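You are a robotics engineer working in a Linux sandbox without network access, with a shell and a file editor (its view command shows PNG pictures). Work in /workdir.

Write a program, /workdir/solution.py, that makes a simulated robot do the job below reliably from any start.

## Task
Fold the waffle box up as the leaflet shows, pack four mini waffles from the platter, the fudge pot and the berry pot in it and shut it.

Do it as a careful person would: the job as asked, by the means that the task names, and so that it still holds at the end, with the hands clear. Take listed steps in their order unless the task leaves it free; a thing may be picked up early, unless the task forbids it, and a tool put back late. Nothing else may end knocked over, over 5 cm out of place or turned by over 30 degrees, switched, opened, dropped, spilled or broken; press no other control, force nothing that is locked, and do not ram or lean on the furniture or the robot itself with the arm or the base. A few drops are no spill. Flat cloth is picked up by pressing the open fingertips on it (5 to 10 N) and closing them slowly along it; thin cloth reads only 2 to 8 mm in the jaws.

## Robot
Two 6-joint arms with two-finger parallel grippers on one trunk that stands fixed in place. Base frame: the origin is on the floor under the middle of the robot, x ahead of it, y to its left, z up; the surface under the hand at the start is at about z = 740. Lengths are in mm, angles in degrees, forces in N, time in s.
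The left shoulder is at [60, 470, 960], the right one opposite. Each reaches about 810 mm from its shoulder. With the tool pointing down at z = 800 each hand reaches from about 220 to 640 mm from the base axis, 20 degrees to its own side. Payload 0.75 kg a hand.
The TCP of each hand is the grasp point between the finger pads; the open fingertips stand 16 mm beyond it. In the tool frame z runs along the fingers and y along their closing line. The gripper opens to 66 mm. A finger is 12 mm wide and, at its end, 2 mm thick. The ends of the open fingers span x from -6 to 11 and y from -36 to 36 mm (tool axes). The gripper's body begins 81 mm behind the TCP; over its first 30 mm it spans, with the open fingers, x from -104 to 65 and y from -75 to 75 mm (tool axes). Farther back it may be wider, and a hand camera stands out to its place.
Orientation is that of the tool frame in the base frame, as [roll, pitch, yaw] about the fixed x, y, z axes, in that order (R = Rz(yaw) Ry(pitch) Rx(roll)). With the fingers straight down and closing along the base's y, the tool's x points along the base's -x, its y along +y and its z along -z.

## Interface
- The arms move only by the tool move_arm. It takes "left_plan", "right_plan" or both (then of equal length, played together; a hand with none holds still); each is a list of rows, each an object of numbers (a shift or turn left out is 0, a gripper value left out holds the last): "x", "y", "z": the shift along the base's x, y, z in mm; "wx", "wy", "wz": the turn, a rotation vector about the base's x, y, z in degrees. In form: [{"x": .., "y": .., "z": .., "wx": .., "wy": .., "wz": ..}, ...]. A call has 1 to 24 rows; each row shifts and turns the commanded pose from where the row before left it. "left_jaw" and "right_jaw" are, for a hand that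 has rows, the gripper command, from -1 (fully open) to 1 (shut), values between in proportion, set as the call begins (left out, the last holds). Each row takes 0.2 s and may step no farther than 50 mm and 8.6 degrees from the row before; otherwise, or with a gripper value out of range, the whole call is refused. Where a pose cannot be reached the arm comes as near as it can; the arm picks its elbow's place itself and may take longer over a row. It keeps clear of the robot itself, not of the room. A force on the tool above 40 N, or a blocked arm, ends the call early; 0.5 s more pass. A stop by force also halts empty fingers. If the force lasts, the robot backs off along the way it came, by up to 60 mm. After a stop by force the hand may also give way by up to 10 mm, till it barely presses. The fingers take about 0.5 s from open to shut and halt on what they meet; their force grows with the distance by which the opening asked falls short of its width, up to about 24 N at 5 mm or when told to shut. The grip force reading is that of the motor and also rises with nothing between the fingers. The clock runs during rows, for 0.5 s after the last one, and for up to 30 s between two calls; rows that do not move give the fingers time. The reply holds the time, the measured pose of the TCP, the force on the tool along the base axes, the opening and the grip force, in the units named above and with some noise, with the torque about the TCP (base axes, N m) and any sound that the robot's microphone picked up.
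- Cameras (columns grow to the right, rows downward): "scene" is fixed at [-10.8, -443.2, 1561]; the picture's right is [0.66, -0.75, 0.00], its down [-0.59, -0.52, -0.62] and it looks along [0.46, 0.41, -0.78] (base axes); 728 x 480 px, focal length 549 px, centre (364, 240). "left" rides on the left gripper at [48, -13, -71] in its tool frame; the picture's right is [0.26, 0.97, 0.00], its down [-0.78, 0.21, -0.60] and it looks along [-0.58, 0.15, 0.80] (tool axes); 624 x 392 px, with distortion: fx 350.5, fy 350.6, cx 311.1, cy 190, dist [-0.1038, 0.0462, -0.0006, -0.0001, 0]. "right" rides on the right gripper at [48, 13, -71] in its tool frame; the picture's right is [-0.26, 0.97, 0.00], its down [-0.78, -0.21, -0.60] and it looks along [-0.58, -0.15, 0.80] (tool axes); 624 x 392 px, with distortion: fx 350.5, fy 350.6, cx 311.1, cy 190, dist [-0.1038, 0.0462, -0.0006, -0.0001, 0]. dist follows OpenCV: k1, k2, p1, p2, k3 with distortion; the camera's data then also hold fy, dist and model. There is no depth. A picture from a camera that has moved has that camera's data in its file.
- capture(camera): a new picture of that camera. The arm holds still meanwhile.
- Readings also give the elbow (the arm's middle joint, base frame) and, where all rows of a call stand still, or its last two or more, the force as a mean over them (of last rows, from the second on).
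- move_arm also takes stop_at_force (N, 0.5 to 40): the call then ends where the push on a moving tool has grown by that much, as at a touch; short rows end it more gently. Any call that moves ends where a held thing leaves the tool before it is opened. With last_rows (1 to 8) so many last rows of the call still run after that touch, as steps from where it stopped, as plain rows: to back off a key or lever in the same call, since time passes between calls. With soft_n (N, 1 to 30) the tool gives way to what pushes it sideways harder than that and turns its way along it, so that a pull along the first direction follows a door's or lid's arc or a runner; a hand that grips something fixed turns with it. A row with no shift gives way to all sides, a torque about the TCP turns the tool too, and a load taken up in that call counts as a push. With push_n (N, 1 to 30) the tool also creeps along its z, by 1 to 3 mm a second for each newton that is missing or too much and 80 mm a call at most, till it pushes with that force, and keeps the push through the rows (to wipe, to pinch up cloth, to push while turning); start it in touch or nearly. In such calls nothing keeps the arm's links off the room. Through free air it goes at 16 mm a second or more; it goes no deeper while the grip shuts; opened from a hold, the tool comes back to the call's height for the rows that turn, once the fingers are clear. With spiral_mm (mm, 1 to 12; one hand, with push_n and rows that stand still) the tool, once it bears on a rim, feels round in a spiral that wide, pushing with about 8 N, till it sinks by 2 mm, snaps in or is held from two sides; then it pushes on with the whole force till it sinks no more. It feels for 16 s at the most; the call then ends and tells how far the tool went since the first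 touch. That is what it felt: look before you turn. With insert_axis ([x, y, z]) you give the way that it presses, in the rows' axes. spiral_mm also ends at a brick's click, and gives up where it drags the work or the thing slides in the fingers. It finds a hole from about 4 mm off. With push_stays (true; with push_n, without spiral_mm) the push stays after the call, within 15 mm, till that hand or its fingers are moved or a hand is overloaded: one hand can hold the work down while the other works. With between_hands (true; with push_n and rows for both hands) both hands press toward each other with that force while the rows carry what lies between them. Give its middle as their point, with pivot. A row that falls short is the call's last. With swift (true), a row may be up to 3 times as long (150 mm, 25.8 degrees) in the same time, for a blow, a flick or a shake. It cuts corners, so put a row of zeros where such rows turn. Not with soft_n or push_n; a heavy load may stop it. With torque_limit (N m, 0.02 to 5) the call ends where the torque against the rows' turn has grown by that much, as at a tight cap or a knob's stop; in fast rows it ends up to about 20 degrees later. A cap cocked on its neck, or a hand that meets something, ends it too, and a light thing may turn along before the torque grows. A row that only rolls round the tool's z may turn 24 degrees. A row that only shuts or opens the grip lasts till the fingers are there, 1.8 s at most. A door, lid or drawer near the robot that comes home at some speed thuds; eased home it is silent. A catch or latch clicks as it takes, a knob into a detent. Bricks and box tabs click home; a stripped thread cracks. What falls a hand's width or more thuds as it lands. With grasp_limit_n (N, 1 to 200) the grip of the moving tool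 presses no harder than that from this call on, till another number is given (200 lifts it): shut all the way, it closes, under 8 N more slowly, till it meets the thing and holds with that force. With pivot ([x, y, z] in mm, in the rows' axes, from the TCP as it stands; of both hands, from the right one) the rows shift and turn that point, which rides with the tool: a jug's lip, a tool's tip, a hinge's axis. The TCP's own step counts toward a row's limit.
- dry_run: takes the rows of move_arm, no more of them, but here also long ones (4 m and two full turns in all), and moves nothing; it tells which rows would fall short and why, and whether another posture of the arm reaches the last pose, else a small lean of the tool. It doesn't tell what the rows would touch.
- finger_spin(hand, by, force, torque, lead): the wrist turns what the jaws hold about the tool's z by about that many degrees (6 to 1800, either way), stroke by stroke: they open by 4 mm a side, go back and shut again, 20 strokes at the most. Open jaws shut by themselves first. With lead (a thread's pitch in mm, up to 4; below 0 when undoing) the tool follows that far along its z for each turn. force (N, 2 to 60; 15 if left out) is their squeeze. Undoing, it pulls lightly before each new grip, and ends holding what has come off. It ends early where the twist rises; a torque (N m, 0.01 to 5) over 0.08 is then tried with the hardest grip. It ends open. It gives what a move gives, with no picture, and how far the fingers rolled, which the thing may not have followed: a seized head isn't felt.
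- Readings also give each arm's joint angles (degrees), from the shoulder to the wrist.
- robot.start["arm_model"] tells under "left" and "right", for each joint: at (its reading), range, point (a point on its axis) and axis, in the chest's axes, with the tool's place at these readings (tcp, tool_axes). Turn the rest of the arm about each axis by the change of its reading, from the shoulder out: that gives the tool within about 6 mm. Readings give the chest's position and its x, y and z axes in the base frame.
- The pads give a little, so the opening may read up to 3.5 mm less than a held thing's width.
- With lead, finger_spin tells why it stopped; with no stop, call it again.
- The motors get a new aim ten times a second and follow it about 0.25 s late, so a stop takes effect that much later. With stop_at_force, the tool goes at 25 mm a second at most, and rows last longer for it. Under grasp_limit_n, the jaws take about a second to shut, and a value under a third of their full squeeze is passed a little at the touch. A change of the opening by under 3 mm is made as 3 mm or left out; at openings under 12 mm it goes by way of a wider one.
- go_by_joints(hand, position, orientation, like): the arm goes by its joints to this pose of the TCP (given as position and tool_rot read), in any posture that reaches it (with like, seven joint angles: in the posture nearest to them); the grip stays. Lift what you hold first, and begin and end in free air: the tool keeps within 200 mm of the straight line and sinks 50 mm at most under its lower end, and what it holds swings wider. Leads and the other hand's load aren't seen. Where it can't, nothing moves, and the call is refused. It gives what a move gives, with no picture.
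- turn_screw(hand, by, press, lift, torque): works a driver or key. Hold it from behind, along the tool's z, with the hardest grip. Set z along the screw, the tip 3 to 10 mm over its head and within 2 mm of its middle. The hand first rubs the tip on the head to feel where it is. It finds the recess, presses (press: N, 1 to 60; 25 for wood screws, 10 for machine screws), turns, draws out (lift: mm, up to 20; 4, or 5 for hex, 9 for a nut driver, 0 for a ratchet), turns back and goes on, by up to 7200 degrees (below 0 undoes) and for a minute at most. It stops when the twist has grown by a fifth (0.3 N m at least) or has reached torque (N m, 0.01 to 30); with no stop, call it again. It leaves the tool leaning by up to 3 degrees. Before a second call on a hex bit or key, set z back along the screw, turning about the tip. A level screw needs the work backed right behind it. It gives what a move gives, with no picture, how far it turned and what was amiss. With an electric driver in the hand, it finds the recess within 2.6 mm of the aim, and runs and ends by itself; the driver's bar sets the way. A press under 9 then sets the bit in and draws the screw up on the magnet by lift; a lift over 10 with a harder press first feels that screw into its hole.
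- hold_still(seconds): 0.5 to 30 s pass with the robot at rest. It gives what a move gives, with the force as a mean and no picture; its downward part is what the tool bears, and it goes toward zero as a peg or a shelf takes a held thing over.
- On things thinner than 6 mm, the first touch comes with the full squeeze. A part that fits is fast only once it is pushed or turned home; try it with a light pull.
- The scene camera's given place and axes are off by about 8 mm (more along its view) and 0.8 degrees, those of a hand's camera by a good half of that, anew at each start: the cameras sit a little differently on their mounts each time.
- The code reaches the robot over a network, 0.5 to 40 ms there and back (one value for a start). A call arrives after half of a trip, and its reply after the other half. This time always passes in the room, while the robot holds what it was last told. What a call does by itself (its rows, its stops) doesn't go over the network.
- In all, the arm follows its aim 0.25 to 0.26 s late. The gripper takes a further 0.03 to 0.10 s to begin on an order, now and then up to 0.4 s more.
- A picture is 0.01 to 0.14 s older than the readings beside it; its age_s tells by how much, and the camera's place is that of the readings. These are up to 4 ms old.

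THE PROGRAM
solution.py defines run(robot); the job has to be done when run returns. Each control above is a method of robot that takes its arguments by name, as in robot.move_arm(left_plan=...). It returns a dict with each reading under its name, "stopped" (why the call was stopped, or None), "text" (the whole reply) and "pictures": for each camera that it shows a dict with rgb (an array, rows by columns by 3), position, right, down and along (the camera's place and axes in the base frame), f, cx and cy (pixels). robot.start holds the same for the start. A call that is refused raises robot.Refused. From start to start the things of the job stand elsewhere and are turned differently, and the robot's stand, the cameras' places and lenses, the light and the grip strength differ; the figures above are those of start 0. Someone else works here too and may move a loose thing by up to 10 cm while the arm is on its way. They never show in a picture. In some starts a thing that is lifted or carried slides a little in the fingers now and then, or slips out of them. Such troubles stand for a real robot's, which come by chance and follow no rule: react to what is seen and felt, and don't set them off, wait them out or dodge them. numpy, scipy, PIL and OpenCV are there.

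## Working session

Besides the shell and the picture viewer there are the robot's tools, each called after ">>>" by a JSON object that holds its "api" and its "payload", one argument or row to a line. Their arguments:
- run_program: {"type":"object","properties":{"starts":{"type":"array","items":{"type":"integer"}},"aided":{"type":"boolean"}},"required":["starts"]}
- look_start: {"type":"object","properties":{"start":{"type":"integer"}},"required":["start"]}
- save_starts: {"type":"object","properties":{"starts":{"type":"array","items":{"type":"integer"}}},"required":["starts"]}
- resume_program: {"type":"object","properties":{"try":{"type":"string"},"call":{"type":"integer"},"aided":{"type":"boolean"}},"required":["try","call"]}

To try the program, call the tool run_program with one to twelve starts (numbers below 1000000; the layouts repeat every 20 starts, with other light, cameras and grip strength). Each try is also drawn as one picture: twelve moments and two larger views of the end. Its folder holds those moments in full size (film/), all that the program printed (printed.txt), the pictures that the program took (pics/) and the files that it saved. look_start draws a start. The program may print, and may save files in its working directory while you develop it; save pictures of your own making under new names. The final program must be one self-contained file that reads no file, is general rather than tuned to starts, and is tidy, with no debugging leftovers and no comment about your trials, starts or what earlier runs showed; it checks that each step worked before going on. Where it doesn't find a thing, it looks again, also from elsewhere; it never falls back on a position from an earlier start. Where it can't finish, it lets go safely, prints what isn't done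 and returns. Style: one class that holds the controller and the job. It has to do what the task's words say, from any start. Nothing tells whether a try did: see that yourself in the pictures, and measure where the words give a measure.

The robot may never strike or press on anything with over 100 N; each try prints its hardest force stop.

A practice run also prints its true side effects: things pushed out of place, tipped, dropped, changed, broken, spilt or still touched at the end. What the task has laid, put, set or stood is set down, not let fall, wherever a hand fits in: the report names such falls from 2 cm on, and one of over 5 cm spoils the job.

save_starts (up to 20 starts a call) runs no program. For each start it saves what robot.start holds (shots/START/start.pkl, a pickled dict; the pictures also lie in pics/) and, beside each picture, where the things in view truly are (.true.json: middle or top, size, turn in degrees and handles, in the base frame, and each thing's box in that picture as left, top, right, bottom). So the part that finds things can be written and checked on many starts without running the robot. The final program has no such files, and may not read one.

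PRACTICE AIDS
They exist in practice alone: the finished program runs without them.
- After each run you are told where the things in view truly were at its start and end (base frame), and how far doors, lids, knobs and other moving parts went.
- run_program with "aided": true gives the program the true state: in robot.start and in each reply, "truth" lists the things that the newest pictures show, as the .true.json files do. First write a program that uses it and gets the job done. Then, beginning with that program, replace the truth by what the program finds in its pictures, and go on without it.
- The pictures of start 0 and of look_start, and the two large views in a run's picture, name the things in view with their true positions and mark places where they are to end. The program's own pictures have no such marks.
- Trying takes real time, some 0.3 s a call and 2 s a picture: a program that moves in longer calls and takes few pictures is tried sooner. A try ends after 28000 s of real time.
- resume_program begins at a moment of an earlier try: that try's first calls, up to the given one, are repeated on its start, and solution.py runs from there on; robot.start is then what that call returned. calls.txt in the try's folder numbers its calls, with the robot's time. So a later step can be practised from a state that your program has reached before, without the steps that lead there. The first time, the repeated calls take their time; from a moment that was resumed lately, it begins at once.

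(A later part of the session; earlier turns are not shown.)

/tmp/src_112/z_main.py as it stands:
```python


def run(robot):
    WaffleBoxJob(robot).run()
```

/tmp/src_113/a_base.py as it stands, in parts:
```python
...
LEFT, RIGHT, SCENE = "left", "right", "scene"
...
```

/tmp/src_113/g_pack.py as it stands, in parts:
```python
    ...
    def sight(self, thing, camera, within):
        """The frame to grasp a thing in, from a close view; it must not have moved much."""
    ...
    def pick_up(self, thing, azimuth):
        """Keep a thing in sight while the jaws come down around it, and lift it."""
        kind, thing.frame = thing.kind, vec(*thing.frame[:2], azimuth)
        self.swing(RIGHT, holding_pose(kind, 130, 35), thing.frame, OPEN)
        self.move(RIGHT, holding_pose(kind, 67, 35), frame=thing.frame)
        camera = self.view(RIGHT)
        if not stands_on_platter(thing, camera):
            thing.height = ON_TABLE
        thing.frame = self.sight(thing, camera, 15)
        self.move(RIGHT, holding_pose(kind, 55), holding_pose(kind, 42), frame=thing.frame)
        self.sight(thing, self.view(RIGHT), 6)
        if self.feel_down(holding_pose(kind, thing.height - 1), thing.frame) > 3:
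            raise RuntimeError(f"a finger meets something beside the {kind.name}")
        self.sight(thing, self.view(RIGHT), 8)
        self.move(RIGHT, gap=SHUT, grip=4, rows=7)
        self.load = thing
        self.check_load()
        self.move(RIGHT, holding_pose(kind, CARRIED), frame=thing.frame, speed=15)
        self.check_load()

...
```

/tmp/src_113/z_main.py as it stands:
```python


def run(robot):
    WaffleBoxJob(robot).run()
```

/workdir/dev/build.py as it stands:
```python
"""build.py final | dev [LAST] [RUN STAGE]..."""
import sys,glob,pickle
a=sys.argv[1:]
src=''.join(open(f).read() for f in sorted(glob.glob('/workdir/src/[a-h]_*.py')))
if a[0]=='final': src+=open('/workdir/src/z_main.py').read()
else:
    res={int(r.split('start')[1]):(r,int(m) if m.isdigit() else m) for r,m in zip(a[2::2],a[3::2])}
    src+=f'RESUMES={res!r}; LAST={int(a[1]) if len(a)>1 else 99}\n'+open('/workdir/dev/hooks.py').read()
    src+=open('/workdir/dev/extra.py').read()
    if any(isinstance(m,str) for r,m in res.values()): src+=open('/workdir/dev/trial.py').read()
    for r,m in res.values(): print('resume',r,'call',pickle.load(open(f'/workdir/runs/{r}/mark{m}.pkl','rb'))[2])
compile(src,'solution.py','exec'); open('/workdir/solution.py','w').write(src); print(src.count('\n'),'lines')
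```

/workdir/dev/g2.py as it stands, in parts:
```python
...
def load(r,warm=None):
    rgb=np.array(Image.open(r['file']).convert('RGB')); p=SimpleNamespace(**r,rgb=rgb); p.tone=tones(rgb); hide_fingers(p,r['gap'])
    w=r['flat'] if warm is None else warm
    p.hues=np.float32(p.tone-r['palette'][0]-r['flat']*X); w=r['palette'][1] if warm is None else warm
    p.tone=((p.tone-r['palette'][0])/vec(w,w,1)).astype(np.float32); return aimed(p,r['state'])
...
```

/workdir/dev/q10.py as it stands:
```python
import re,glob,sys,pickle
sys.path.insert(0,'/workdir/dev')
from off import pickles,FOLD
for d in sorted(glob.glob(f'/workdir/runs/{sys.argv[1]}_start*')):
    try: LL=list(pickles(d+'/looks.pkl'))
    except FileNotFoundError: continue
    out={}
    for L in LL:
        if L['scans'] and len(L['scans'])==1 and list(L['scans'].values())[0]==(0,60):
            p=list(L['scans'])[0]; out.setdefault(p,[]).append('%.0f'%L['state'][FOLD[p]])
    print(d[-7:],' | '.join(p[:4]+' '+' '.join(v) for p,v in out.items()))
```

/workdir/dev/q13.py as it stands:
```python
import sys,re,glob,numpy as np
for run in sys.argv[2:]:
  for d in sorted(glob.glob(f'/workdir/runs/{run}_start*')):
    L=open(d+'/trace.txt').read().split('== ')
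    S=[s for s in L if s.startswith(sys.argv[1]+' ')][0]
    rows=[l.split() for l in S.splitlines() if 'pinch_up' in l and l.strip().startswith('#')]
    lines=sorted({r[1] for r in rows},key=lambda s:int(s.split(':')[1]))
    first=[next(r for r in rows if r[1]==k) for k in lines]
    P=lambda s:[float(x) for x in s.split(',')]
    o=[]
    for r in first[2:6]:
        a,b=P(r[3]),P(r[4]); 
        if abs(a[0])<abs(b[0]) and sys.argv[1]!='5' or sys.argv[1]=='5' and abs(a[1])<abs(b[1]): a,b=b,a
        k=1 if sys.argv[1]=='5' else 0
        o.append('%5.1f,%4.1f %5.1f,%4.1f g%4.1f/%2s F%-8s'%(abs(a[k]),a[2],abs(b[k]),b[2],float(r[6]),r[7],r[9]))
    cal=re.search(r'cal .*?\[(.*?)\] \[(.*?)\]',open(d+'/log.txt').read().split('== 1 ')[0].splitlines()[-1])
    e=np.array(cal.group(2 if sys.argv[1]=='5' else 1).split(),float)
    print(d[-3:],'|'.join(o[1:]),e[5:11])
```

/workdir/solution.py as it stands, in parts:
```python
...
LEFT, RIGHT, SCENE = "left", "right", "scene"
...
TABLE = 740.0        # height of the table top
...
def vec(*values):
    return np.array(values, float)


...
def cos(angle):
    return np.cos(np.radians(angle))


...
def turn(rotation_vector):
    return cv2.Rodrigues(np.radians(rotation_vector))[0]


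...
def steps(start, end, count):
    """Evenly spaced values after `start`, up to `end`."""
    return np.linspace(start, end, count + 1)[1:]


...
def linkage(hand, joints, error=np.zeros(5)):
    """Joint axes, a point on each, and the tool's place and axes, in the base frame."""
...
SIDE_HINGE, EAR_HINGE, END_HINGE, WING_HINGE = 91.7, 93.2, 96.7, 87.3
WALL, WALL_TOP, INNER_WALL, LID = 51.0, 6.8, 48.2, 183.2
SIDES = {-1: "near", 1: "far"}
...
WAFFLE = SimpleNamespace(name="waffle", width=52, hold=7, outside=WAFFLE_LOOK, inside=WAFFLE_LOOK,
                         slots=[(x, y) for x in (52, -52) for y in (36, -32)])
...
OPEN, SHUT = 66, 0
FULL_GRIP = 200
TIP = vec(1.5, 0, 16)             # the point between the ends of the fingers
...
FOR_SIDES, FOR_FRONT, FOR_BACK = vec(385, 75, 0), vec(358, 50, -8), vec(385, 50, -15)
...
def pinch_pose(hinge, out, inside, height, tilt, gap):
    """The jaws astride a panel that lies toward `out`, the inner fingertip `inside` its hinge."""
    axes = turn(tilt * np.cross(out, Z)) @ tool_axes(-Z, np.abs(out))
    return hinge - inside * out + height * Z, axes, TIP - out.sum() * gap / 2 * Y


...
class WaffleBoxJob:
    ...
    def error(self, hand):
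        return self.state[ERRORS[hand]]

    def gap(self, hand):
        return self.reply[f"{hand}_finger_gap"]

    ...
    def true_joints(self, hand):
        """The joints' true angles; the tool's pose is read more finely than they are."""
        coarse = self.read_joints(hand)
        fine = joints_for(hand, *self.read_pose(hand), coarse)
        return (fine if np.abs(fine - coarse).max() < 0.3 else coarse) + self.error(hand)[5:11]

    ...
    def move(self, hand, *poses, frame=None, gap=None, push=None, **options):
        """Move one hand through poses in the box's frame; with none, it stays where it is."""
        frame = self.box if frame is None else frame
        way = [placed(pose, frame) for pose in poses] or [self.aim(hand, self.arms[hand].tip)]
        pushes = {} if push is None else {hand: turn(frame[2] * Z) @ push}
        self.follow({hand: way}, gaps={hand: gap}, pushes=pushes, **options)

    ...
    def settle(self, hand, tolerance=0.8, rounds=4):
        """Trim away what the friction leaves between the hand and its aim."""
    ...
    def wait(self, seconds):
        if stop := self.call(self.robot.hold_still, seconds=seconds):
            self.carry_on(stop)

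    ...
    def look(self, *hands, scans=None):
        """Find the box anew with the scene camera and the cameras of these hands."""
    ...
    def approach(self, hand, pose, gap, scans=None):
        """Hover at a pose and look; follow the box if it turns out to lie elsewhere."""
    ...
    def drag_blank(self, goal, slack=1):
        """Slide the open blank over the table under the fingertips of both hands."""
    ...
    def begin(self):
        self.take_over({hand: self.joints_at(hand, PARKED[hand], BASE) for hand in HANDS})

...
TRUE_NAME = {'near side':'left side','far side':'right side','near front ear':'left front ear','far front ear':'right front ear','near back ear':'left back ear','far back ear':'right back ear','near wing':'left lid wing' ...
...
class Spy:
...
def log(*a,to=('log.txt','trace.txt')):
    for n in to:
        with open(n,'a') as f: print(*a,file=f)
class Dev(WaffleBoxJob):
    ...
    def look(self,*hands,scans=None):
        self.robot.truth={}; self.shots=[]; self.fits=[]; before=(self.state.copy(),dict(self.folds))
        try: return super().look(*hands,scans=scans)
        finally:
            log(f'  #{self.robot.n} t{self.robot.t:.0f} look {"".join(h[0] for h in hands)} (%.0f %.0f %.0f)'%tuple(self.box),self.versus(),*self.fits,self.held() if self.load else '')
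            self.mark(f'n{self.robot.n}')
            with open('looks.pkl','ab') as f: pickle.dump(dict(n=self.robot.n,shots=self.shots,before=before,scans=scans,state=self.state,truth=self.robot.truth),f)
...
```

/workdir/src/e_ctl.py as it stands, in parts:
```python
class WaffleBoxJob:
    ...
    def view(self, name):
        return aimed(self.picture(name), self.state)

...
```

```bash
cd /workdir && python3 - <<'E'
def sub(f,a,b,n=1):
    s=open(f).read(); assert s.count(a)==n,(f,a,s.count(a)); open(f,'w').write(s.replace(a,b))
sub('src/g_pack.py','''        self.sight(thing, self.view(RIGHT), 6)
''','''        if kind is WAFFLE:  # from here a pot's white lid hides its sauce
            self.sight(thing, self.view(RIGHT), 6)
''')
E
python3 dev/q10.py 113; python3 dev/q10.py 112; python3 dev/q13.py 2 112 113; sed -n '/== 2/,$p' runs/113_start119/trace.txt | head -60 | cut -c1-150
```

```text
tart112 near 11 25 30 | far  10 27 38 | wall 2 2 11 20 26
tart113 near 12 28 | far  6 13 28 | wall 3 4 9 18 26
tart114 near 7 21 29 | far  3 11 15 31 | wall 1 3 9 17 27
tart115 near 12 32 | far  7 16 33 | wall 1 3 13 24
tart116 near 5 12 27 | far  10 20 32 | wall 1 2 8 18 27
tart117 near 11 26 33 | far  8 18 34 | wall 1 4 13 22
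tart118 near 10 19 32 | far  10 24 36 | wall 1 3 8 18 19 19 28
tart119 near 0 16 25 41 | far  0 0 1 1 1 1 0 1 1 0 1 1 0 0 0 0 0 1 1 1 2 3 2 2
tart120 near 2 15 29 | far  -1 -1 -1 -2 -2 -3 -3 -3 -2 -2 -1 -1 -1 -1 -1 -0 -0 -0 -1 -2 -3 -2 -2 -3
tart121 near 1 8 22 30 | far  6 10 16 30 | wall 1 2 12 14 24
tart122 near 11 29 | far  7 13 31 | wall 2 2 12 21
tart123 near 6 25 41 | far  6 10 15 26 38 | wall 2 2 9 16 25
tart100 near 14 26 41 | far  3 14 31 | wall 1 1 13 23
tart101 near 9 26 41 | far  7 14 31 | wall 1 2 10 21
tart102 near 10 27 41 | far  -1 4 12 30 | wall 1 3 17 28
tart103 near 11 24 38 | far  5 15 24 37 | wall 2 2 9 14 15 27
tart104 near 12 23 28 | far  11 26 37 | wall 3 3 12 20
tart105 near 8 29 | far  11 22 27 33 | wall 1 2 13 22
tart106 near 10 25 40 | far  10 27 | wall 0 3 9 14 26
tart107 near 11 28 | far  6 21 35 | wall 1 3 16 28
tart108 near 15 17 33 | far  7 24 38 | wall 1 3 13 24
tart109 near 9 23 28 | far  4 15 31 | wall 0 1 7 13 24
tart110 near 10 29 | far  4 11 32 | wall 1 3 13 24
tart111 near 9 30 | far  6 17 30 | wall 2 3 14 23
100 151.6,-0.5  85.5, 2.2 g66.1/ 0 F0,-1,23 |142.5,-0.1  86.3, 2.2 g56.2/ 9 F1,-1,12 |132.8,24.4  87.0, 3.2 g50.5/ 0 F5,-4,9   [-1.3  0.7  0.3  3.8 -0.6 -0.5]
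101 149.9,-1.3  84.3, 1.3 g65.7/ 0 F0,-1,22 |142.7,-0.9  85.3, 1.4 g57.5/ 9 F5,-3,10 |135.7,24.9  87.6, 2.4 g53.1/ 4 F6,-4,9   [ 0.3  0.4 -0.3 -0.5  2.6  3.5]
102 150.0,-1.1  84.1, 1.5 g66.0/ 0 F-1,-0,24|142.7,-0.7  84.9, 1.8 g57.8/10 F4,-3,14 |131.8,23.1  86.3, 2.4 g50.0/ 0 F1,-3,11  [ 0.  -0.   0.2  0.4  0.5  5.9]
103 148.2,-0.9  82.5, 1.9 g65.8/ 0 F-3,2,23 |143.6,-0.3  84.0, 2.3 g59.6/ 9 F2,-1,11 |131.9,24.4  84.8, 2.9 g51.8/ 0 F3,-3,10  [-0.4  0.2  0.2  0.7 -0.1 -3.5]
104 148.0,-0.9  82.4, 2.0 g65.7/ 0 F-8,6,23 |143.7,-0.3  84.0, 2.1 g59.8/ 8 F6,-4,9  |132.2,24.1  86.5, 3.2 g50.2/ 0 F5,-2,6   [-0.2 -0.4  0.2  0.1  0.1 -2.2]
105 150.3,-1.3  84.4, 1.5 g66.0/ 0 F-1,-0,22|142.0,-0.7  84.8, 1.5 g57.3/10 F5,-3,13 |134.1,25.7  84.3, 2.3 g55.0/ 5 F6,-4,11  [-0.2 -0.2 -0.1  1.   0.8 -4.2]
106 149.8,-0.5  84.0, 2.2 g65.8/ 0 F-2,1,24 |144.1,-0.1  85.9, 2.2 g58.2/ 9 F5,-3,13 |136.3,26.3  86.4, 3.3 g54.9/ 6 F5,-4,11  [-0.7  0.  -0.   1.7  2.   1. ]
107 149.4,-0.6  83.8, 2.2 g65.7/ 0 F-5,3,23 |142.6,-0.3  84.5, 2.0 g58.1/10 F5,-2,13 |133.2,24.5  86.1, 3.0 g51.8/ 0 F4,-4,11  [-0.5  0.  -0.   1.9 -1.8  1.9]
108 147.3,-0.9  82.7, 2.0 g64.7/ 0 F-10,8,25|144.8,-0.2  86.0, 2.1 g58.9/ 9 F6,-3,12 |134.1,24.0  88.5, 2.9 g50.3/ 0 F4,-3,9   [-0.6  0.4  0.1  0.7  0.4  1.5]
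109 149.3,-0.7  83.5, 2.0 g65.8/ 0 F-3,3,23 |142.6,-0.7  84.1, 1.8 g58.5/ 9 F4,-2,12 |131.0,23.6  85.4, 2.6 g50.2/ 0 F3,-3,10  [-0.3 -0.1 -0.3  1.9 -0.3  2.5]
110 151.1,-1.0  85.5, 1.6 g65.7/ 0 F4,-3,22 |141.7,-0.6  85.9, 1.8 g55.9/ 9 F7,-6,11 |132.5,23.5  86.9, 2.6 g50.2/ 0 F4,-4,10  [-0.4  0.3 -0.2  2.6 -0.1  1.8]
111 150.0,-0.9  84.3, 1.8 g65.8/ 0 F-3,1,22 |142.8,-0.5  85.1, 1.8 g57.7/ 9 F7,-4,12 |133.1,24.4  86.0, 2.6 g51.9/ 0 F4,-3,11  [-0.3 -0.1  0.2  0.6  0.2 -0.4]
112 150.6,-1.8  84.7, 1.0 g65.9/ 0 F0,-1,21 |143.0,-0.8  85.4, 1.6 g57.6/10 F6,-4,12 |132.8,23.4  87.1, 2.2 g50.4/ 0 F6,-3,9   [ 1.  -0.4 -0.2 -4.4  2.5  2.2]
113 149.9,-1.1  84.2, 1.6 g65.8/ 0 F-0,-1,24|143.2,-0.7  85.6, 1.6 g57.7/ 8 F7,-6,10 |132.0,23.6  85.3, 2.4 g51.3/ 0 F6,-4,7   [ 0.1  0.1  0.1  0.9 -1.2  4.7]
114 147.8,-0.7  82.8, 2.3 g65.1/ 0 F-2,1,22 |143.3,-0.4  84.6, 2.1 g58.8/ 8 F7,-4,10 |133.3,24.3  85.1, 2.6 g52.9/ 0 F6,-4,8   [-1.4 -0.3 -0.6  2.7 -0.   2.4]
115 150.0,-1.4  84.4, 1.5 g65.7/ 0 F-7,4,23 |143.2,-0.9  86.2, 1.6 g57.1/10 F2,-1,11 |134.0,23.6  88.0, 2.5 g50.6/ 0 F5,-3,10  [ 1.2  0.   0.2 -4.6 -1.5  0.7]
116 150.7,-0.4  85.2, 2.2 g65.6/ 0 F2,-2,20 |143.3,-0.3  86.5, 2.2 g56.8/ 9 F8,-5,11 |135.2,25.3  86.6, 2.9 g53.6/ 5 F5,-3,10  [ 2.1  0.3  0.  -5.1 -3.6 -0.6]
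117 150.5,-0.8  84.7, 1.7 g65.8/ 0 F4,-1,22 |142.8,-0.4  85.5, 1.8 g57.3/ 8 F8,-4,10 |134.6,24.9  86.2, 2.6 g53.3/ 4 F6,-5,8   [ 0.8  0.4 -0.  -2.  -2.8 -0.1]
118 151.4,-0.3  85.6, 2.0 g65.9/ 0 F3,-3,24 |142.2, 0.4  86.0, 2.3 g56.2/ 9 F7,-5,12 |134.5,25.8  85.7, 3.0 g53.8/ 5 F5,-3,11  [ 1.2 -0.2 -0.1 -3.1 -0.6  0.7]
119 147.8,-1.5  83.1, 1.4 g64.8/ 0 F-5,3,24 |144.9,-0.9  85.8, 1.6 g59.2/ 9 F3,-1,13 |133.8,24.1  86.2, 2.4 g52.4/ 0 F2,-3,12  [ 0.1 -0.1 -0.1 -1.3  1.4 -2.1]
120 149.9,-0.3  84.2, 2.0 g65.7/ 0 F2,-1,24 |142.1,-0.3  84.5, 2.1 g57.6/ 9 F5,-2,14 |131.6,24.4  84.4, 2.8 g51.9/ 0 F2,-3,12  [-1.2  0.7  0.4  3.9 -0.7 -0.6]
121 150.2,-1.0  84.5, 1.4 g65.7/ 0 F-0,-1,20|141.7,-0.5  84.9, 1.6 g56.9/ 9 F6,-4,12 |131.1,24.3  84.5, 2.7 g51.4/ 0 F4,-4,10  [ 0.3  0.3 -0.2 -0.5  2.6  3.1]
122 150.2,-1.0  84.6, 1.7 g65.7/ 0 F-2,1,21 |142.5,-0.7  85.2, 1.8 g57.4/ 9 F4,-3,11 |132.4,24.3  85.9, 2.6 g51.3/ 0 F4,-4,11  [0.1 0.1 0.1 0.4 0.4 5.1]
123 150.2,-0.5  84.5, 2.1 g65.7/ 0 F3,-3,27 |143.2,-0.3  85.5, 2.1 g57.7/ 9 F3,-2,11 |132.6,24.0  86.7, 2.9 g50.6/ 0 F2,-2,11  [-0.4  0.3  0.2  0.8 -0.2 -3.3]
== 2 #142 t269 fold the far side up
    #143 approach:1011 l 150.9,72.7,72.7 85.2,72.4,72.8 g 65.7 0 F -5,4,-1 lag 1,-3,2
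  #145 t271 look l (388 73 1) d(-3.2 1.4 0.8|0) 290:4 
    #146 pinch_up:1157 l 149.6,69.7,4.6 84.0,69.6,7.5 g 65.7 0 F -6,4,1 lag -1,0,1
    #147 pinch_up:1158 l 149.7,69.5,4.4 84.0,69.5,7.4 g 65.7 0 F 7,-6,-3 lag -1,0,2
    #148 pinch_up:1158 l 149.7,70.6,6.0 84.1,70.7,8.9 g 65.7 0 F 6,-5,-3 lag -1,-1,0
    #149 pinch_up:1158 l 148.3,70.1,6.0 82.7,70.3,9.0 g 65.7 0 F 8,-6,-3 lag 1,-0,0
    #150 pinch_up:1159 l 147.2,70.4,-1.0 81.6,70.6,2.2 g 65.7 0 F -4,3,3 lag 2,-1,1
    #151 pinch_up:1160 l 147.8,70.6,-1.5 83.1,70.9,1.4 g 64.8 0 F -5,3,24 lag 1,-1,2
    #152 pinch_up:1162 l 144.9,70.4,-0.9 85.8,70.7,1.6 g 59.2 9 F 3,-1,13 lag -2,-1,1
    #153 pinch_up:1164 l 133.8,70.6,24.1 86.2,70.5,2.4 g 52.4 0 F 2,-3,12 lag 0,-1,2
    #154 pinch_up:1169 l 139.0,70.2,20.8 84.1,70.6,4.0 g 57.4 0 F -2,1,-4 lag -1,-0,-0
    #155 pinch_up:1171 l 149.5,70.7,42.4 84.1,70.7,42.8 g 65.4 0 F 0,1,-3 lag -1,-1,2
  #157 t286 look l (390 73 1) d(-3.0 1.2 0.8|0) 265:7 
    #158 pinch_up:1157 l 150.4,72.7,6.5 85.0,72.5,10.0 g 65.4 0 F -6,4,1 lag -2,-3,-1
    #159 pinch_up:1158 l 149.7,70.7,5.7 84.4,70.9,8.7 g 65.4 0 F 7,-6,-3 lag -1,-1,0
    #160 pinch_up:1158 l 149.3,70.1,5.8 84.0,70.4,8.7 g 65.4 0 F 4,-3,-3 lag -0,-0,0
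    #161 pinch_up:1159 l 148.6,70.7,-1.1 83.6,70.5,2.1 g 65.1 0 F -10,6,7 lag 0,-1,1
    #162 pinch_up:1160 l 149.3,70.5,-1.7 84.8,70.5,1.3 g 64.5 0 F -10,6,24 lag -1,-0,2
    #163 pinch_up:1162 l 144.9,70.2,-0.4 89.8,70.2,1.6 g 55.2 7 F 5,-3,9 lag -4,-0,1
    #164 pinch_up:1164 l 128.8,71.7,34.1 87.1,71.7,2.9 g 52.1 0 F 0,-1,10 lag -3,-2,1
    #166 pinch_up:1169 l 136.7,70.3,34.5 87.0,70.4,6.6 g 57.0 0 F -2,2,-0 lag -4,-0,-3
    #167 pinch_up:1171 l 150.0,70.9,41.4 84.0,70.8,41.6 g 66.0 0 F 0,0,-3 lag -1,-1,3
  #169 t309 look l (389 74 1) d(-2.8 2.1 0.2|0) 272:7 
    #170 pinch_up:1157 l 151.9,68.8,3.0 85.9,68.8,6.2 g 66.0 0 F -7,6,1 lag -3,1,3
    #171 pinch_up:1158 l 153.0,67.1,3.3 87.0,67.0,6.2 g 66.0 0 F 3,-2,-3 lag -4,3,3
    #172 pinch_up:1158 l 149.6,69.7,6.4 83.6,69.8,9.2 g 66.0 0 F 8,-6,-3 lag -0,0,-0
    #173 pinch_up:1159 l 147.9,70.9,-1.1 82.0,71.2,2.0 g 66.0 0 F -1,1,4 lag 1,-1,1
    #174 pinch_up:1160 l 148.7,70.8,-1.4 83.0,71.2,1.4 g 65.7 0 F -5,2,25 lag 0,-1,2
    #175 pinch_up:1162 l 143.7,70.6,-0.2 89.9,70.8,1.7 g 53.9 6 F 7,-3,9 lag -4,-1,1
    #176 pinch_up:1164 l 129.0,71.8,33.2 88.3,71.5,2.8 g 50.8 0 F 2,-2,8 lag -4,-2,1
    #178 pinch_up:1169 l 135.8,70.3,32.0 87.1,70.4,4.6 g 55.8 0 F -2,2,-1 lag -4,-0,-1
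    #179 pinch_up:1171 l 150.7,70.7,41.5 85.0,70.7,41.9 g 65.7 0 F 1,-3,-2 lag -2,-1,3
  #181 t331 look l (387 74 1) d(-2.6 1.9 0.5|0) 272:8 
    #182 pinch_up:1157 l 150.5,70.2,3.6 84.9,69.9,6.9 g 65.7 0 F -5,4,1 lag -2,-0,2
    #183 pinch_up:1158 l 151.1,68.5,4.5 85.4,68.7,7.4 g 65.7 0 F -1,1,-2 lag -2,1,2
    #184 pinch_up:1158 l 150.7,68.6,5.6 85.1,68.8,8.3 g 65.7 0 F 7,-6,-2 lag -2,1,1
    #185 pinch_up:1158 l 149.9,69.9,7.3 84.2,70.1,10.0 g 65.7 0 F 8,-5,-2 lag -1,-0,-1
    #186 pinch_up:1158 l 149.7,71.5,6.8 84.1,71.6,9.8 g 65.7 0 F -6,3,2 lag -1,-2,-1
    #187 pinch_up:1159 l 151.2,71.4,1.7 85.6,71.5,4.5 g 65.7 0 F -1,2,1 lag -2,-1,-2
    #188 pinch_up:1160 l 151.3,71.5,-1.3 85.6,71.5,1.4 g 65.7 0 F 0,-0,21 lag -2,-1,1
    #189 pinch_up:1162 l 143.8,71.3,-0.8 90.0,71.4,1.4 g 53.9 7 F 4,-2,9 lag -4,-1,1
    #190 pinch_up:1164 l 128.9,72.1,33.0 88.1,71.8,2.7 g 50.8 0 F 4,-2,8 lag -4,-2,1
    #192 pinch_up:1169 l 135.1,68.4,32.8 86.2,68.7,5.8 g 55.8 0 F -1,1,-3 lag -3,1,-2
    #193 pinch_up:1171 l 151.0,69.7,41.0 85.0,69.8,41.2 g 66.0 0 F 0,1,-2 lag -2,0,4
  #195 t355 look l (386 73 2) d(-3.2 1.3 -0.2|0) 273:6 
    #196 pinch_up:1157 l 150.9,69.6,3.7 85.0,69.6,6.8 g 66.0 0 F -4,4,2 lag -2,0,2
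    #197 pinch_up:1158 l 150.7,68.7,4.0 84.8,68.8,7.1 g 66.0 0 F -0,0,-2 lag -2,1,2
    #198 pinch_up:1158 l 150.2,68.6,4.7 84.2,68.9,7.8 g 66.0 0 F 7,-6,-3 lag -1,1,1
    #199 pinch_up:1158 l 148.7,69.8,5.7 82.7,70.0,8.8 g 66.0 0 F 8,-6,-3 lag 0,0,0
    #200 pinch_up:1159 l 148.0,70.9,1.0 82.1,71.1,3.9 g 66.0 0 F 1,-1,1 lag 1,-1,-1
    #201 pinch_up:1160 l 147.3,71.3,-1.6 82.3,71.9,1.3 g 65.1 0 F -4,3,23 lag 1,-2,2
    #202 pinch_up:1162 l 143.2,71.6,-0.7 89.6,71.9,1.4 g 53.6 7 F 6,-1,10 lag -3,-2,1
    #203 pinch_up:1164 l 128.7,72.4,32.9 88.4,72.2,2.9 g 50.2 0 F 3,-2,7 lag -4,-2,1
    #205 pinch_up:1169 l 134.2,69.9,32.3 85.9,70.2,5.4 g 55.2 0 F -1,1,-2 lag -3,-0,-1
    #206 pinch_up:1171 l 150.3,70.5,42.4 84.3,70.5,42.6 g 66.0 0 F -0,-0,-3 lag -1,-0,2
  #208 t378 look l (384 73 2) d(-3.3 2.0 0.1|0) 273:9 
    #209 pinch_up:1157 l 148.7,71.9,1.5 82.8,71.8,5.0 g 66.0 0 F -5,5,1 lag 0,-2,4
    #210 pinch_up:1158 l 148.8,70.6,1.7 82.9,70.8,5.1 g 66.0 0 F 1,-1,-3 lag 0,-1,4
    #211 pinch_up:1158 l 149.5,68.5,6.5 83.6,68.9,9.4 g 66.0 0 F 4,-3,-3 lag -0,1,-0
```

```bash
cd /workdir && cat dev/flat.py; cat > dev/pinch.py <<'E'

# ---- pinch practice
def true_angle(job,panel):
    job.robot.truth={}; job.robot.capture(camera=SCENE); T=job.robot.truth; b=T.get('waffle box')
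    return T.get(TRUE_NAME.get(panel,panel),{}).get('now',np.nan), b
def test_pinch(self,hand,panel,hinge,out,length,inside=8.5,grip=10,short=8,p0=18,p1=16,tilt=25,spin=2.5,level=-2.6,fine=0,wait=0,land=60):
    landing=min(inside,land-length); o=[]
    def pose(height, angle, gap, inside=inside): return pinch_pose(hinge, out, inside, height, angle, gap)
    def note(tag,look=True):
        a=linkage(hand,self.true_joints(hand),self.error(hand)); g=self.gap(hand)
        ang,b=true_angle(self,panel) if look else (np.nan,None)
        if b is not None:
            if tag=='p': self.g0=self.box-[*b['centre'][:2],b['yaw']]
            self.fr=self.g0+[*b['centre'][:2],b['yaw']]
        fr=self.fr; B=turn(-fr[2]*Z)
        tips=[B@(a.tcp+a.tool@(TIP+k*g/2*Y)-vec(*fr[:2],TABLE)) for k in (1,-1)]; tips.sort(key=lambda t:t@out)
        o.append('%s a%.0f g%.1f/%.0f in%.1f z%.1f,%.1f F%.0f'%(tag,ang,g,self.reply[hand+'_finger_force'],(hinge-tips[0])@out,tips[0][2],tips[1][2],self.reply[hand+'_contact_force'][2]))
    self.move(hand, pose(9, level, OPEN, landing), gap=OPEN)
    self.settle(hand)
    self.move(hand, pose(4.5, level, OPEN, landing), pose(3, level, OPEN), speed=3)
    self.move(hand, push=-p0 * Z, rows=4); note('p')
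    span = inside + length * cos(self.folds[panel])
    self.move(hand, pose(3, level, span), gap=span - short, grip=grip, rows=5); note('c')
    span = self.gap(hand)
    if fine:
        for k,angle in enumerate(steps(level,tilt,fine)):
            self.move(hand,pose(3,angle,span),spin=spin,push=-p1*Z); note('%.0f:'%angle)
    else:
        self.move(hand, *[pose(3, angle, span) for angle in steps(level, tilt, 8)], spin=spin, push=-p1 * Z); note('t')
    if wait: self.wait(wait)
    span = min(OPEN, self.gap(hand) + 5)
    self.move(hand, pose(3, tilt - 4, span), pose(3, tilt - 8, span), pose(4, tilt - 8, span), gap=span, grip=FULL_GRIP, push=0 * Z, spin=4)
    self.move(hand, *[pose(7, angle, OPEN) for angle in np.linspace(tilt - 8, 0, 4)], pose(45, 0, OPEN), gap=OPEN, spin=5)
    self.look(hand, scans={panel: (0, 60)})
    t=self.robot.truth.get(TRUE_NAME.get(panel,panel),{}).get('now',np.nan)
    log(panel[:4],'rest %.0f/%.0f |'%(t,self.folds[panel]),(' | ' if not fine else '\n      ').join(o),to=['pinch.txt'])
    return t
def run(robot):
    job=Dev(Spy(robot)); job.told={}; job.shots=[]; job.trace=None
    job.no=int(re.findall(r'start(\d+)',os.getcwd())[-1]); job.mark=lambda i:None
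    d=pickle.load(open(f'/workdir/runs/{112 if job.no<112 else 113}_start{job.no}/mark1.pkl','rb'))[0]
    job.state=d['state']; job.palettes=d['palettes']; job.begin()
    try: experiment(job)
    except RuntimeError as e: log('ERR',e,to=['pinch.txt'])
def side(job,sx,variants,goal=FOR_SIDES,y=70):
    panel, hinge = f"{SIDES[sx]} side", vec(sx * SIDE_HINGE, y, 0)
    job.drag_blank(goal,2)
    job.approach(LEFT, pinch_pose(hinge, sx * X, 6, 75, 0, OPEN), OPEN, {panel: (0, 20)})
    for v in variants:
        if test_pinch(job,LEFT,panel,hinge,sx*X,WALL,**v)>4: break
E
cat > dev/pe.py <<'E'
def experiment(job):
    side(job,1,[dict(fine=7),dict(fine=7,inside=11,land=62,short=14)])
    side(job,-1,[dict(fine=7,inside=11,land=62,short=14)])
E
python3 dev/build.py dev && cat dev/pinch.py dev/pe.py >> solution.py
```

```text
def run(robot):
    """packing practice on the flat blank"""
    job=Dev(Spy(robot)); job.told={}; job.shots=[]; job.no=int(re.findall(r'start(\d+)',os.getcwd())[-1]); job.trace=None
    EXTRA[job.no,'put']=job.no==0
    job.begin(); job.calibrate(); job.drag_blank(vec(368,25,3),2); job.park(LEFT)
    job.leave_tray_at=lambda goal:None; job.mark=lambda i:None
    OFF=vec(0,-52,0)
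    job.in_box_frame=lambda p: Dev.in_box_frame(job,p)-OFF[:2]
    job.put_down=lambda place: Dev.put_down(job,place+OFF)
    BOX_VIEWS[:]=[(x,y-52,z,a,t) for x,y,z,a,t in BOX_VIEWS]
    for name,step,_ in job.plan()[13:19]:
        log('==',name)
        if not job.attempt(name,job.logged(step),{}): break
    job.peek('end')
1870 lines
```

>>> {"api": "run_program", "payload": {
  "starts": [119,120,102,114],
  "aided": true
}}

```text
start 119: the program ran to its end; ended at 86 s after 105 calls; force stops 0; side effects: none; picture: runs/114_start119/film.png
truly, at the start (base frame, mm): waffle box middle [451.0, 22.0, 741.0], turned -5.0 degrees; mini waffle middle [465.0, -320.0, 758.0], turned -80.0 degrees; waffle box inside top [451.0, 23.0, 743.0], turned -5.0 degrees; mini waffle middle [379.0, -331.0, 758.0], turned -86.0 degrees; mini waffle middle [455.0, -237.0, 758.0], turned -85.0 degrees; mini waffle middle [369.0, -247.0, 758.0], turned -81.0 degrees; fudge pot middle [540.0, -227.0, 764.0], turned -74.0 degrees; berry pot middle [550.0, -310.0, 764.0], turned -94.0 degrees; waffle box left side middle [334.0, 31.0, 741.0], turned to 0.0 degrees (shut 90.0, open 0.0); waffle box left front ear middle [325.0, -91.0, 741.0], turned to -0.0 degrees (shut 90.0, open 0.0); waffle box left back ear middle [344.0, 153.0, 741.0], turned to 0.0 degrees (shut 90.0, open 0.0); waffle box front wall middle [441.0, -100.0, 741.0], turned to -0.0 degrees (shut 90.0, open 0.0); waffle box back wall middle [461.0, 144.0, 741.0], turned to -0.0 degrees (shut 90.0, open 0.0); waffle box wall top middle [439.0, -129.0, 741.0], turned to -0.0 degrees (shut 90.0, open 0.0); platter middle [459.0, -279.0, 744.0], turned -83.0 degrees; waffle box inner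 wall middle [437.0, -157.0, 741.0], turned to 0.0 degrees (shut 90.0, open 0.0)
truly, at the end (base frame, mm): waffle box middle [397.0, 70.0, 741.0], turned -1.0 degrees; mini waffle middle [465.0, -320.0, 758.0], turned -80.0 degrees; waffle box inside top [397.0, 72.0, 743.0], turned -1.0 degrees; mini waffle middle [379.0, -331.0, 758.0], turned -86.0 degrees; mini waffle middle [455.0, -237.0, 758.0], turned -85.0 degrees; mini waffle middle [369.0, -247.0, 758.0], turned -81.0 degrees; fudge pot middle [540.0, -227.0, 764.0], turned -74.0 degrees; berry pot middle [550.0, -310.0, 764.0], turned -94.0 degrees; waffle box left back ear middle [282.0, 194.0, 742.0], turned to 0.2 degrees (shut 90.0, open 0.0); waffle box left side middle [280.0, 72.0, 742.0], turned to 0.5 degrees (shut 90.0, open 0.0); waffle box back wall middle [399.0, 192.0, 741.0], turned to 0.0 degrees (shut 90.0, open 0.0); waffle box left lid wing middle [294.0, 314.0, 742.0], turned to 0.2 degrees (shut 90.0, open 0.0); waffle box left front ear middle [278.0, -51.0, 742.0], turned to 0.0 degrees (shut 90.0, open 0.0); waffle box lid middle [401.0, 309.0, 741.0], turned to -0.0 degrees (shut 90.0, open 0.0); waffle box front wall middle [395.0, -52.0, 742.0], turned to 0.2 degrees (shut 90.0, open 0.0); waffle box right back ear middle [516.0, 190.0, 742.0], turned to 0.1 degrees (shut 90.0, open 0.0)
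truly, parts that move: waffle box left side turns from 90 (shut) to 0 (open) degrees: 0 at the start, 0 to 14.2 on the way, 0.5 at the end; waffle box left front ear turns from 90 (shut) to 0 (open) degrees: -0 at the start, -0 to 0.1 on the way, 0 at the end; waffle box left back ear turns from 90 (shut) to 0 (open) degrees: 0 at the start, 0 to 0.2 on the way, 0.2 at the end; waffle box front wall turns from 90 (shut) to 0 (open) degrees: -0 at the start, -0 to 0.2 on the way, 0.2 at the end; waffle box back wall turns from 90 (shut) to 0 (open) degrees: -0 at the start, -0.1 to 0.2 on the way, 0 at the end; waffle box wall top turns from 90 (shut) to 0 (open) degrees: -0 at the start, -0 to 0.2 on the way, 0.2 at the end; waffle box inner wall turns from 90 (shut) to 0 (open) degrees: 0 at the start, 0 to 0 on the way, 0 at the end; waffle box left lid wing turns from 90 (shut) to 0 (open) degrees: 0 at the start, 0 to 0.2 on the way, 0.2 at the end

start 120: the program ran to its end; ended at 85 s after 101 calls; force stops 0; side effects: none; picture: runs/114_start120/film.png
truly, at the start (base frame, mm): waffle box middle [478.0, 57.0, 741.0], turned 1.0 degrees; mini waffle middle [482.0, -252.0, 758.0], turned -79.0 degrees; waffle box inside top [478.0, 59.0, 743.0], turned 1.0 degrees; mini waffle middle [417.0, -353.0, 758.0], turned -80.0 degrees; mini waffle middle [501.0, -334.0, 758.0], turned -74.0 degrees; mini waffle middle [398.0, -272.0, 758.0], turned -75.0 degrees; fudge pot middle [566.0, -233.0, 764.0], turned -68.0 degrees; berry pot middle [585.0, -315.0, 764.0], turned -88.0 degrees; platter middle [490.0, -293.0, 744.0], turned -77.0 degrees; waffle box left side middle [361.0, 55.0, 741.0], turned to 0.0 degrees (shut 90.0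, open 0.0); waffle box left front ear middle [363.0, -67.0, 741.0], turned to -0.0 degrees (shut 90.0, open 0.0); waffle box inner wall middle [481.0, -123.0, 741.0], turned to 0.0 degrees (shut 90.0, open 0.0); waffle box left back ear middle [359.0, 177.0, 741.0], turned to 0.0 degrees (shut 90.0, open 0.0); waffle box wall top middle [480.0, -94.0, 741.0], turned to -0.0 degrees (shut 90.0, open 0.0); waffle box front wall middle [480.0, -65.0, 741.0], turned to -0.0 degrees (shut 90.0, open 0.0); waffle box back wall middle [476.0, 179.0, 741.0], turned to -0.0 degrees (shut 90.0, open 0.0)
truly, at the end (base frame, mm): waffle box middle [385.0, 75.0, 741.0], turned -1.0 degrees; mini waffle middle [482.0, -252.0, 758.0], turned -79.0 degrees; waffle box inside top [386.0, 77.0, 743.0], turned -1.0 degrees; mini waffle middle [417.0, -353.0, 758.0], turned -80.0 degrees; mini waffle middle [501.0, -334.0, 758.0], turned -74.0 degrees; mini waffle middle [398.0, -272.0, 758.0], turned -75.0 degrees; fudge pot middle [566.0, -233.0, 764.0], turned -68.0 degrees; berry pot middle [585.0, -315.0, 764.0], turned -88.0 degrees; waffle box left back ear middle [270.0, 198.0, 742.0], turned to 0.1 degrees (shut 90.0, open 0.0); waffle box left side middle [268.0, 76.0, 742.0], turned to 1.2 degrees (shut 90.0, open 0.0); waffle box back wall middle [387.0, 197.0, 742.0], turned to 0.0 degrees (shut 90.0, open 0.0); waffle box left lid wing middle [281.0, 319.0, 742.0], turned to 0.2 degrees (shut 90.0, open 0.0); waffle box left front ear middle [267.0, -46.0, 742.0], turned to 0.0 degrees (shut 90.0, open 0.0); waffle box lid middle [388.0, 314.0, 741.0], turned to -0.0 degrees (shut 90.0, open 0.0); waffle box front wall middle [384.0, -47.0, 742.0], turned to 0.2 degrees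 (shut 90.0, open 0.0); waffle box right back ear middle [504.0, 195.0, 742.0], turned to 0.2 degrees (shut 90.0, open 0.0)
truly, parts that move: waffle box left side turns from 90 (shut) to 0 (open) degrees: 0 at the start, 0 to 14.5 on the way, 1.2 at the end; waffle box left front ear turns from 90 (shut) to 0 (open) degrees: -0 at the start, -0 to 0.1 on the way, 0 at the end; waffle box inner wall turns from 90 (shut) to 0 (open) degrees: 0 at the start, 0 to 0.1 on the way, 0.1 at the end; waffle box left back ear turns from 90 (shut) to 0 (open) degrees: 0 at the start, 0 to 0.1 on the way, 0.1 at the end; waffle box wall top turns from 90 (shut) to 0 (open) degrees: -0 at the start, -0 to 0.2 on the way, 0.2 at the end; waffle box front wall turns from 90 (shut) to 0 (open) degrees: -0 at the start, -0 to 0.2 on the way, 0.2 at the end; waffle box back wall turns from 90 (shut) to 0 (open) degrees: -0 at the start, -0 to 0.2 on the way, 0 at the end; waffle box left lid wing turns from 90 (shut) to 0 (open) degrees: 0 at the start, 0 to 0.3 on the way, 0.2 at the end

start 102: the program ran to its end; ended at 81 s after 97 calls; force stops 0; side effects: none; picture: runs/114_start102/film.png
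truly, at the start (base frame, mm): waffle box middle [441.0, 104.0, 741.0], turned -8.0 degrees; mini waffle middle [466.0, -248.0, 758.0], turned -94.0 degrees; waffle box inside top [441.0, 106.0, 743.0], turned -8.0 degrees; mini waffle middle [378.0, -329.0, 758.0], turned -95.0 degrees; mini waffle middle [464.0, -332.0, 758.0], turned -89.0 degrees; mini waffle middle [381.0, -245.0, 758.0], turned -90.0 degrees; fudge pot middle [552.0, -251.0, 764.0], turned -83.0 degrees; berry pot middle [550.0, -335.0, 764.0], turned -103.0 degrees; platter middle [464.0, -290.0, 744.0], turned -92.0 degrees; waffle box left front ear middle [307.0, 0.0, 741.0], turned to -0.0 degrees (shut 90.0, open 0.0); waffle box left side middle [325.0, 121.0, 741.0], turned to 0.0 degrees (shut 90.0, open 0.0); waffle box front wall middle [423.0, -17.0, 741.0], turned to -0.0 degrees (shut 90.0, open 0.0); waffle box wall top middle [419.0, -45.0, 741.0], turned to -0.0 degrees (shut 90.0, open 0.0); waffle box inner wall middle [415.0, -74.0, 741.0], turned to 0.0 degrees (shut 90.0, open 0.0); waffle box left back ear middle [342.0, 241.0, 741.0], turned to 0.0 degrees (shut 90.0, open 0.0); waffle box right front ear middle [539.0, -34.0, 741.0], turned to -0.0 degrees (shut 90.0, open 0.0)
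truly, at the end (base frame, mm): waffle box middle [391.0, 75.0, 741.0], turned -2.0 degrees; mini waffle middle [466.0, -248.0, 758.0], turned -94.0 degrees; waffle box inside top [391.0, 76.0, 743.0], turned -2.0 degrees; mini waffle middle [378.0, -329.0, 758.0], turned -95.0 degrees; mini waffle middle [464.0, -332.0, 758.0], turned -89.0 degrees; mini waffle middle [381.0, -245.0, 758.0], turned -90.0 degrees; fudge pot middle [552.0, -251.0, 764.0], turned -83.0 degrees; berry pot middle [550.0, -335.0, 764.0], turned -103.0 degrees; waffle box left back ear middle [279.0, 201.0, 746.0], turned to 0.1 degrees (shut 90.0, open 0.0); waffle box left side middle [274.0, 79.0, 746.0], turned to 10.2 degrees (shut 90.0, open 0.0); waffle box back wall middle [395.0, 197.0, 742.0], turned to 0.0 degrees (shut 90.0, open 0.0); waffle box left lid wing middle [293.0, 321.0, 742.0], turned to 0.1 degrees (shut 90.0, open 0.0); waffle box left front ear middle [270.0, -43.0, 746.0], turned to 0.0 degrees (shut 90.0, open 0.0); waffle box lid middle [400.0, 314.0, 742.0], turned to -0.0 degrees (shut 90.0, open 0.0); waffle box front wall middle [386.0, -48.0, 742.0], turned to 0.2 degrees (shut 90.0, open 0.0); waffle box right back ear middle [512.0, 192.0, 744.0], turned to 0.1 degrees (shut 90.0, open 0.0)
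truly, parts that move: waffle box left front ear turns from 90 (shut) to 0 (open) degrees: -0 at the start, -0 to -0 on the way, 0 at the end; waffle box left side turns from 90 (shut) to 0 (open) degrees: 0 at the start, 0 to 33.1 on the way, 10.2 at the end; waffle box front wall turns from 90 (shut) to 0 (open) degrees: -0 at the start, -0 to 0.2 on the way, 0.2 at the end; waffle box wall top turns from 90 (shut) to 0 (open) degrees: -0 at the start, -0 to 0.1 on the way, 0.1 at the end; waffle box inner wall turns from 90 (shut) to 0 (open) degrees: 0 at the start, 0 to 0.1 on the way, 0.1 at the end; waffle box left back ear turns from 90 (shut) to 0 (open) degrees: 0 at the start, 0 to 0.1 on the way, 0.1 at the end; waffle box right front ear turns from 90 (shut) to 0 (open) degrees: -0 at the start, -0 to 0.1 on the way, 0.1 at the end; waffle box left lid wing turns from 90 (shut) to 0 (open) degrees: 0 at the start, 0 to 0.1 on the way, 0.1 at the end

start 114: the program ran to its end; ended at 78 s after 86 calls; force stops 0; side effects: none; picture: runs/114_start114/film.png
truly, at the start (base frame, mm): waffle box middle [436.0, 101.0, 741.0], turned -7.0 degrees; mini waffle middle [437.0, -352.0, 758.0], turned -81.0 degrees; waffle box inside top [437.0, 102.0, 743.0], turned -7.0 degrees; mini waffle middle [521.0, -334.0, 758.0], turned -75.0 degrees; mini waffle middle [419.0, -270.0, 758.0], turned -76.0 degrees; mini waffle middle [503.0, -252.0, 758.0], turned -80.0 degrees; fudge pot middle [587.0, -234.0, 764.0], turned -69.0 degrees; berry pot middle [605.0, -316.0, 764.0], turned -89.0 degrees; waffle box left front ear middle [306.0, -7.0, 741.0], turned to -0.0 degrees (shut 90.0, open 0.0); waffle box left side middle [320.0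, 115.0, 741.0], turned to 0.0 degrees (shut 90.0, open 0.0); waffle box front wall middle [422.0, -21.0, 741.0], turned to -0.0 degrees (shut 90.0, open 0.0); waffle box wall top middle [418.0, -49.0, 741.0], turned to -0.0 degrees (shut 90.0, open 0.0); waffle box inner wall middle [415.0, -78.0, 741.0], turned to 0.0 degrees (shut 90.0, open 0.0); platter middle [511.0, -293.0, 744.0], turned -78.0 degrees; waffle box right front ear middle [538.0, -35.0, 741.0], turned to -0.0 degrees (shut 90.0, open 0.0); waffle box left back ear middle [335.0, 236.0, 741.0], turned to 0.0 degrees (shut 90.0, open 0.0)
truly, at the end (base frame, mm): waffle box middle [372.0, 71.0, 741.0], turned -2.0 degrees; mini waffle middle [437.0, -352.0, 758.0], turned -81.0 degrees; waffle box inside top [372.0, 73.0, 743.0], turned -2.0 degrees; mini waffle middle [521.0, -334.0, 758.0], turned -75.0 degrees; mini waffle middle [419.0, -270.0, 758.0], turned -76.0 degrees; mini waffle middle [503.0, -252.0, 758.0], turned -80.0 degrees; fudge pot middle [587.0, -234.0, 764.0], turned -69.0 degrees; berry pot middle [605.0, -316.0, 764.0], turned -89.0 degrees; waffle box left back ear middle [259.0, 197.0, 742.0], turned to 0.1 degrees (shut 90.0, open 0.0); waffle box left side middle [255.0, 75.0, 742.0], turned to 0.0 degrees (shut 90.0, open 0.0); waffle box back wall middle [376.0, 194.0, 742.0], turned to 0.0 degrees (shut 90.0, open 0.0); waffle box left lid wing middle [272.0, 317.0, 742.0], turned to 0.2 degrees (shut 90.0, open 0.0); waffle box left front ear middle [251.0, -48.0, 742.0], turned to 0.0 degrees (shut 90.0, open 0.0); waffle box lid middle [379.0, 311.0, 742.0], turned to -0.0 degrees (shut 90.0, open 0.0); waffle box front wall middle [368.0, -51.0, 742.0], turned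 to 0.1 degrees (shut 90.0, open 0.0); waffle box right back ear middle [492.0, 190.0, 745.0], turned to 0.1 degrees (shut 90.0, open 0.0)
truly, parts that move: waffle box left front ear turns from 90 (shut) to 0 (open) degrees: -0 at the start, -0 to -0 on the way, 0 at the end; waffle box left side turns from 90 (shut) to 0 (open) degrees: 0 at the start, 0 to 0.1 on the way, 0 at the end; waffle box front wall turns from 90 (shut) to 0 (open) degrees: -0 at the start, -0 to 0.1 on the way, 0.1 at the end; waffle box wall top turns from 90 (shut) to 0 (open) degrees: -0 at the start, -0 to 0.1 on the way, 0.1 at the end; waffle box inner wall turns from 90 (shut) to 0 (open) degrees: 0 at the start, 0 to 0.1 on the way, 0.1 at the end; waffle box right front ear turns from 90 (shut) to 0 (open) degrees: -0 at the start, -0 to -0 on the way, 0 at the end; waffle box left back ear turns from 90 (shut) to 0 (open) degrees: 0 at the start, 0 to 0.1 on the way, 0.1 at the end; waffle box left lid wing turns from 90 (shut) to 0 (open) degrees: 0 at the start, 0 to 0.2 on the way, 0.2 at the end
```

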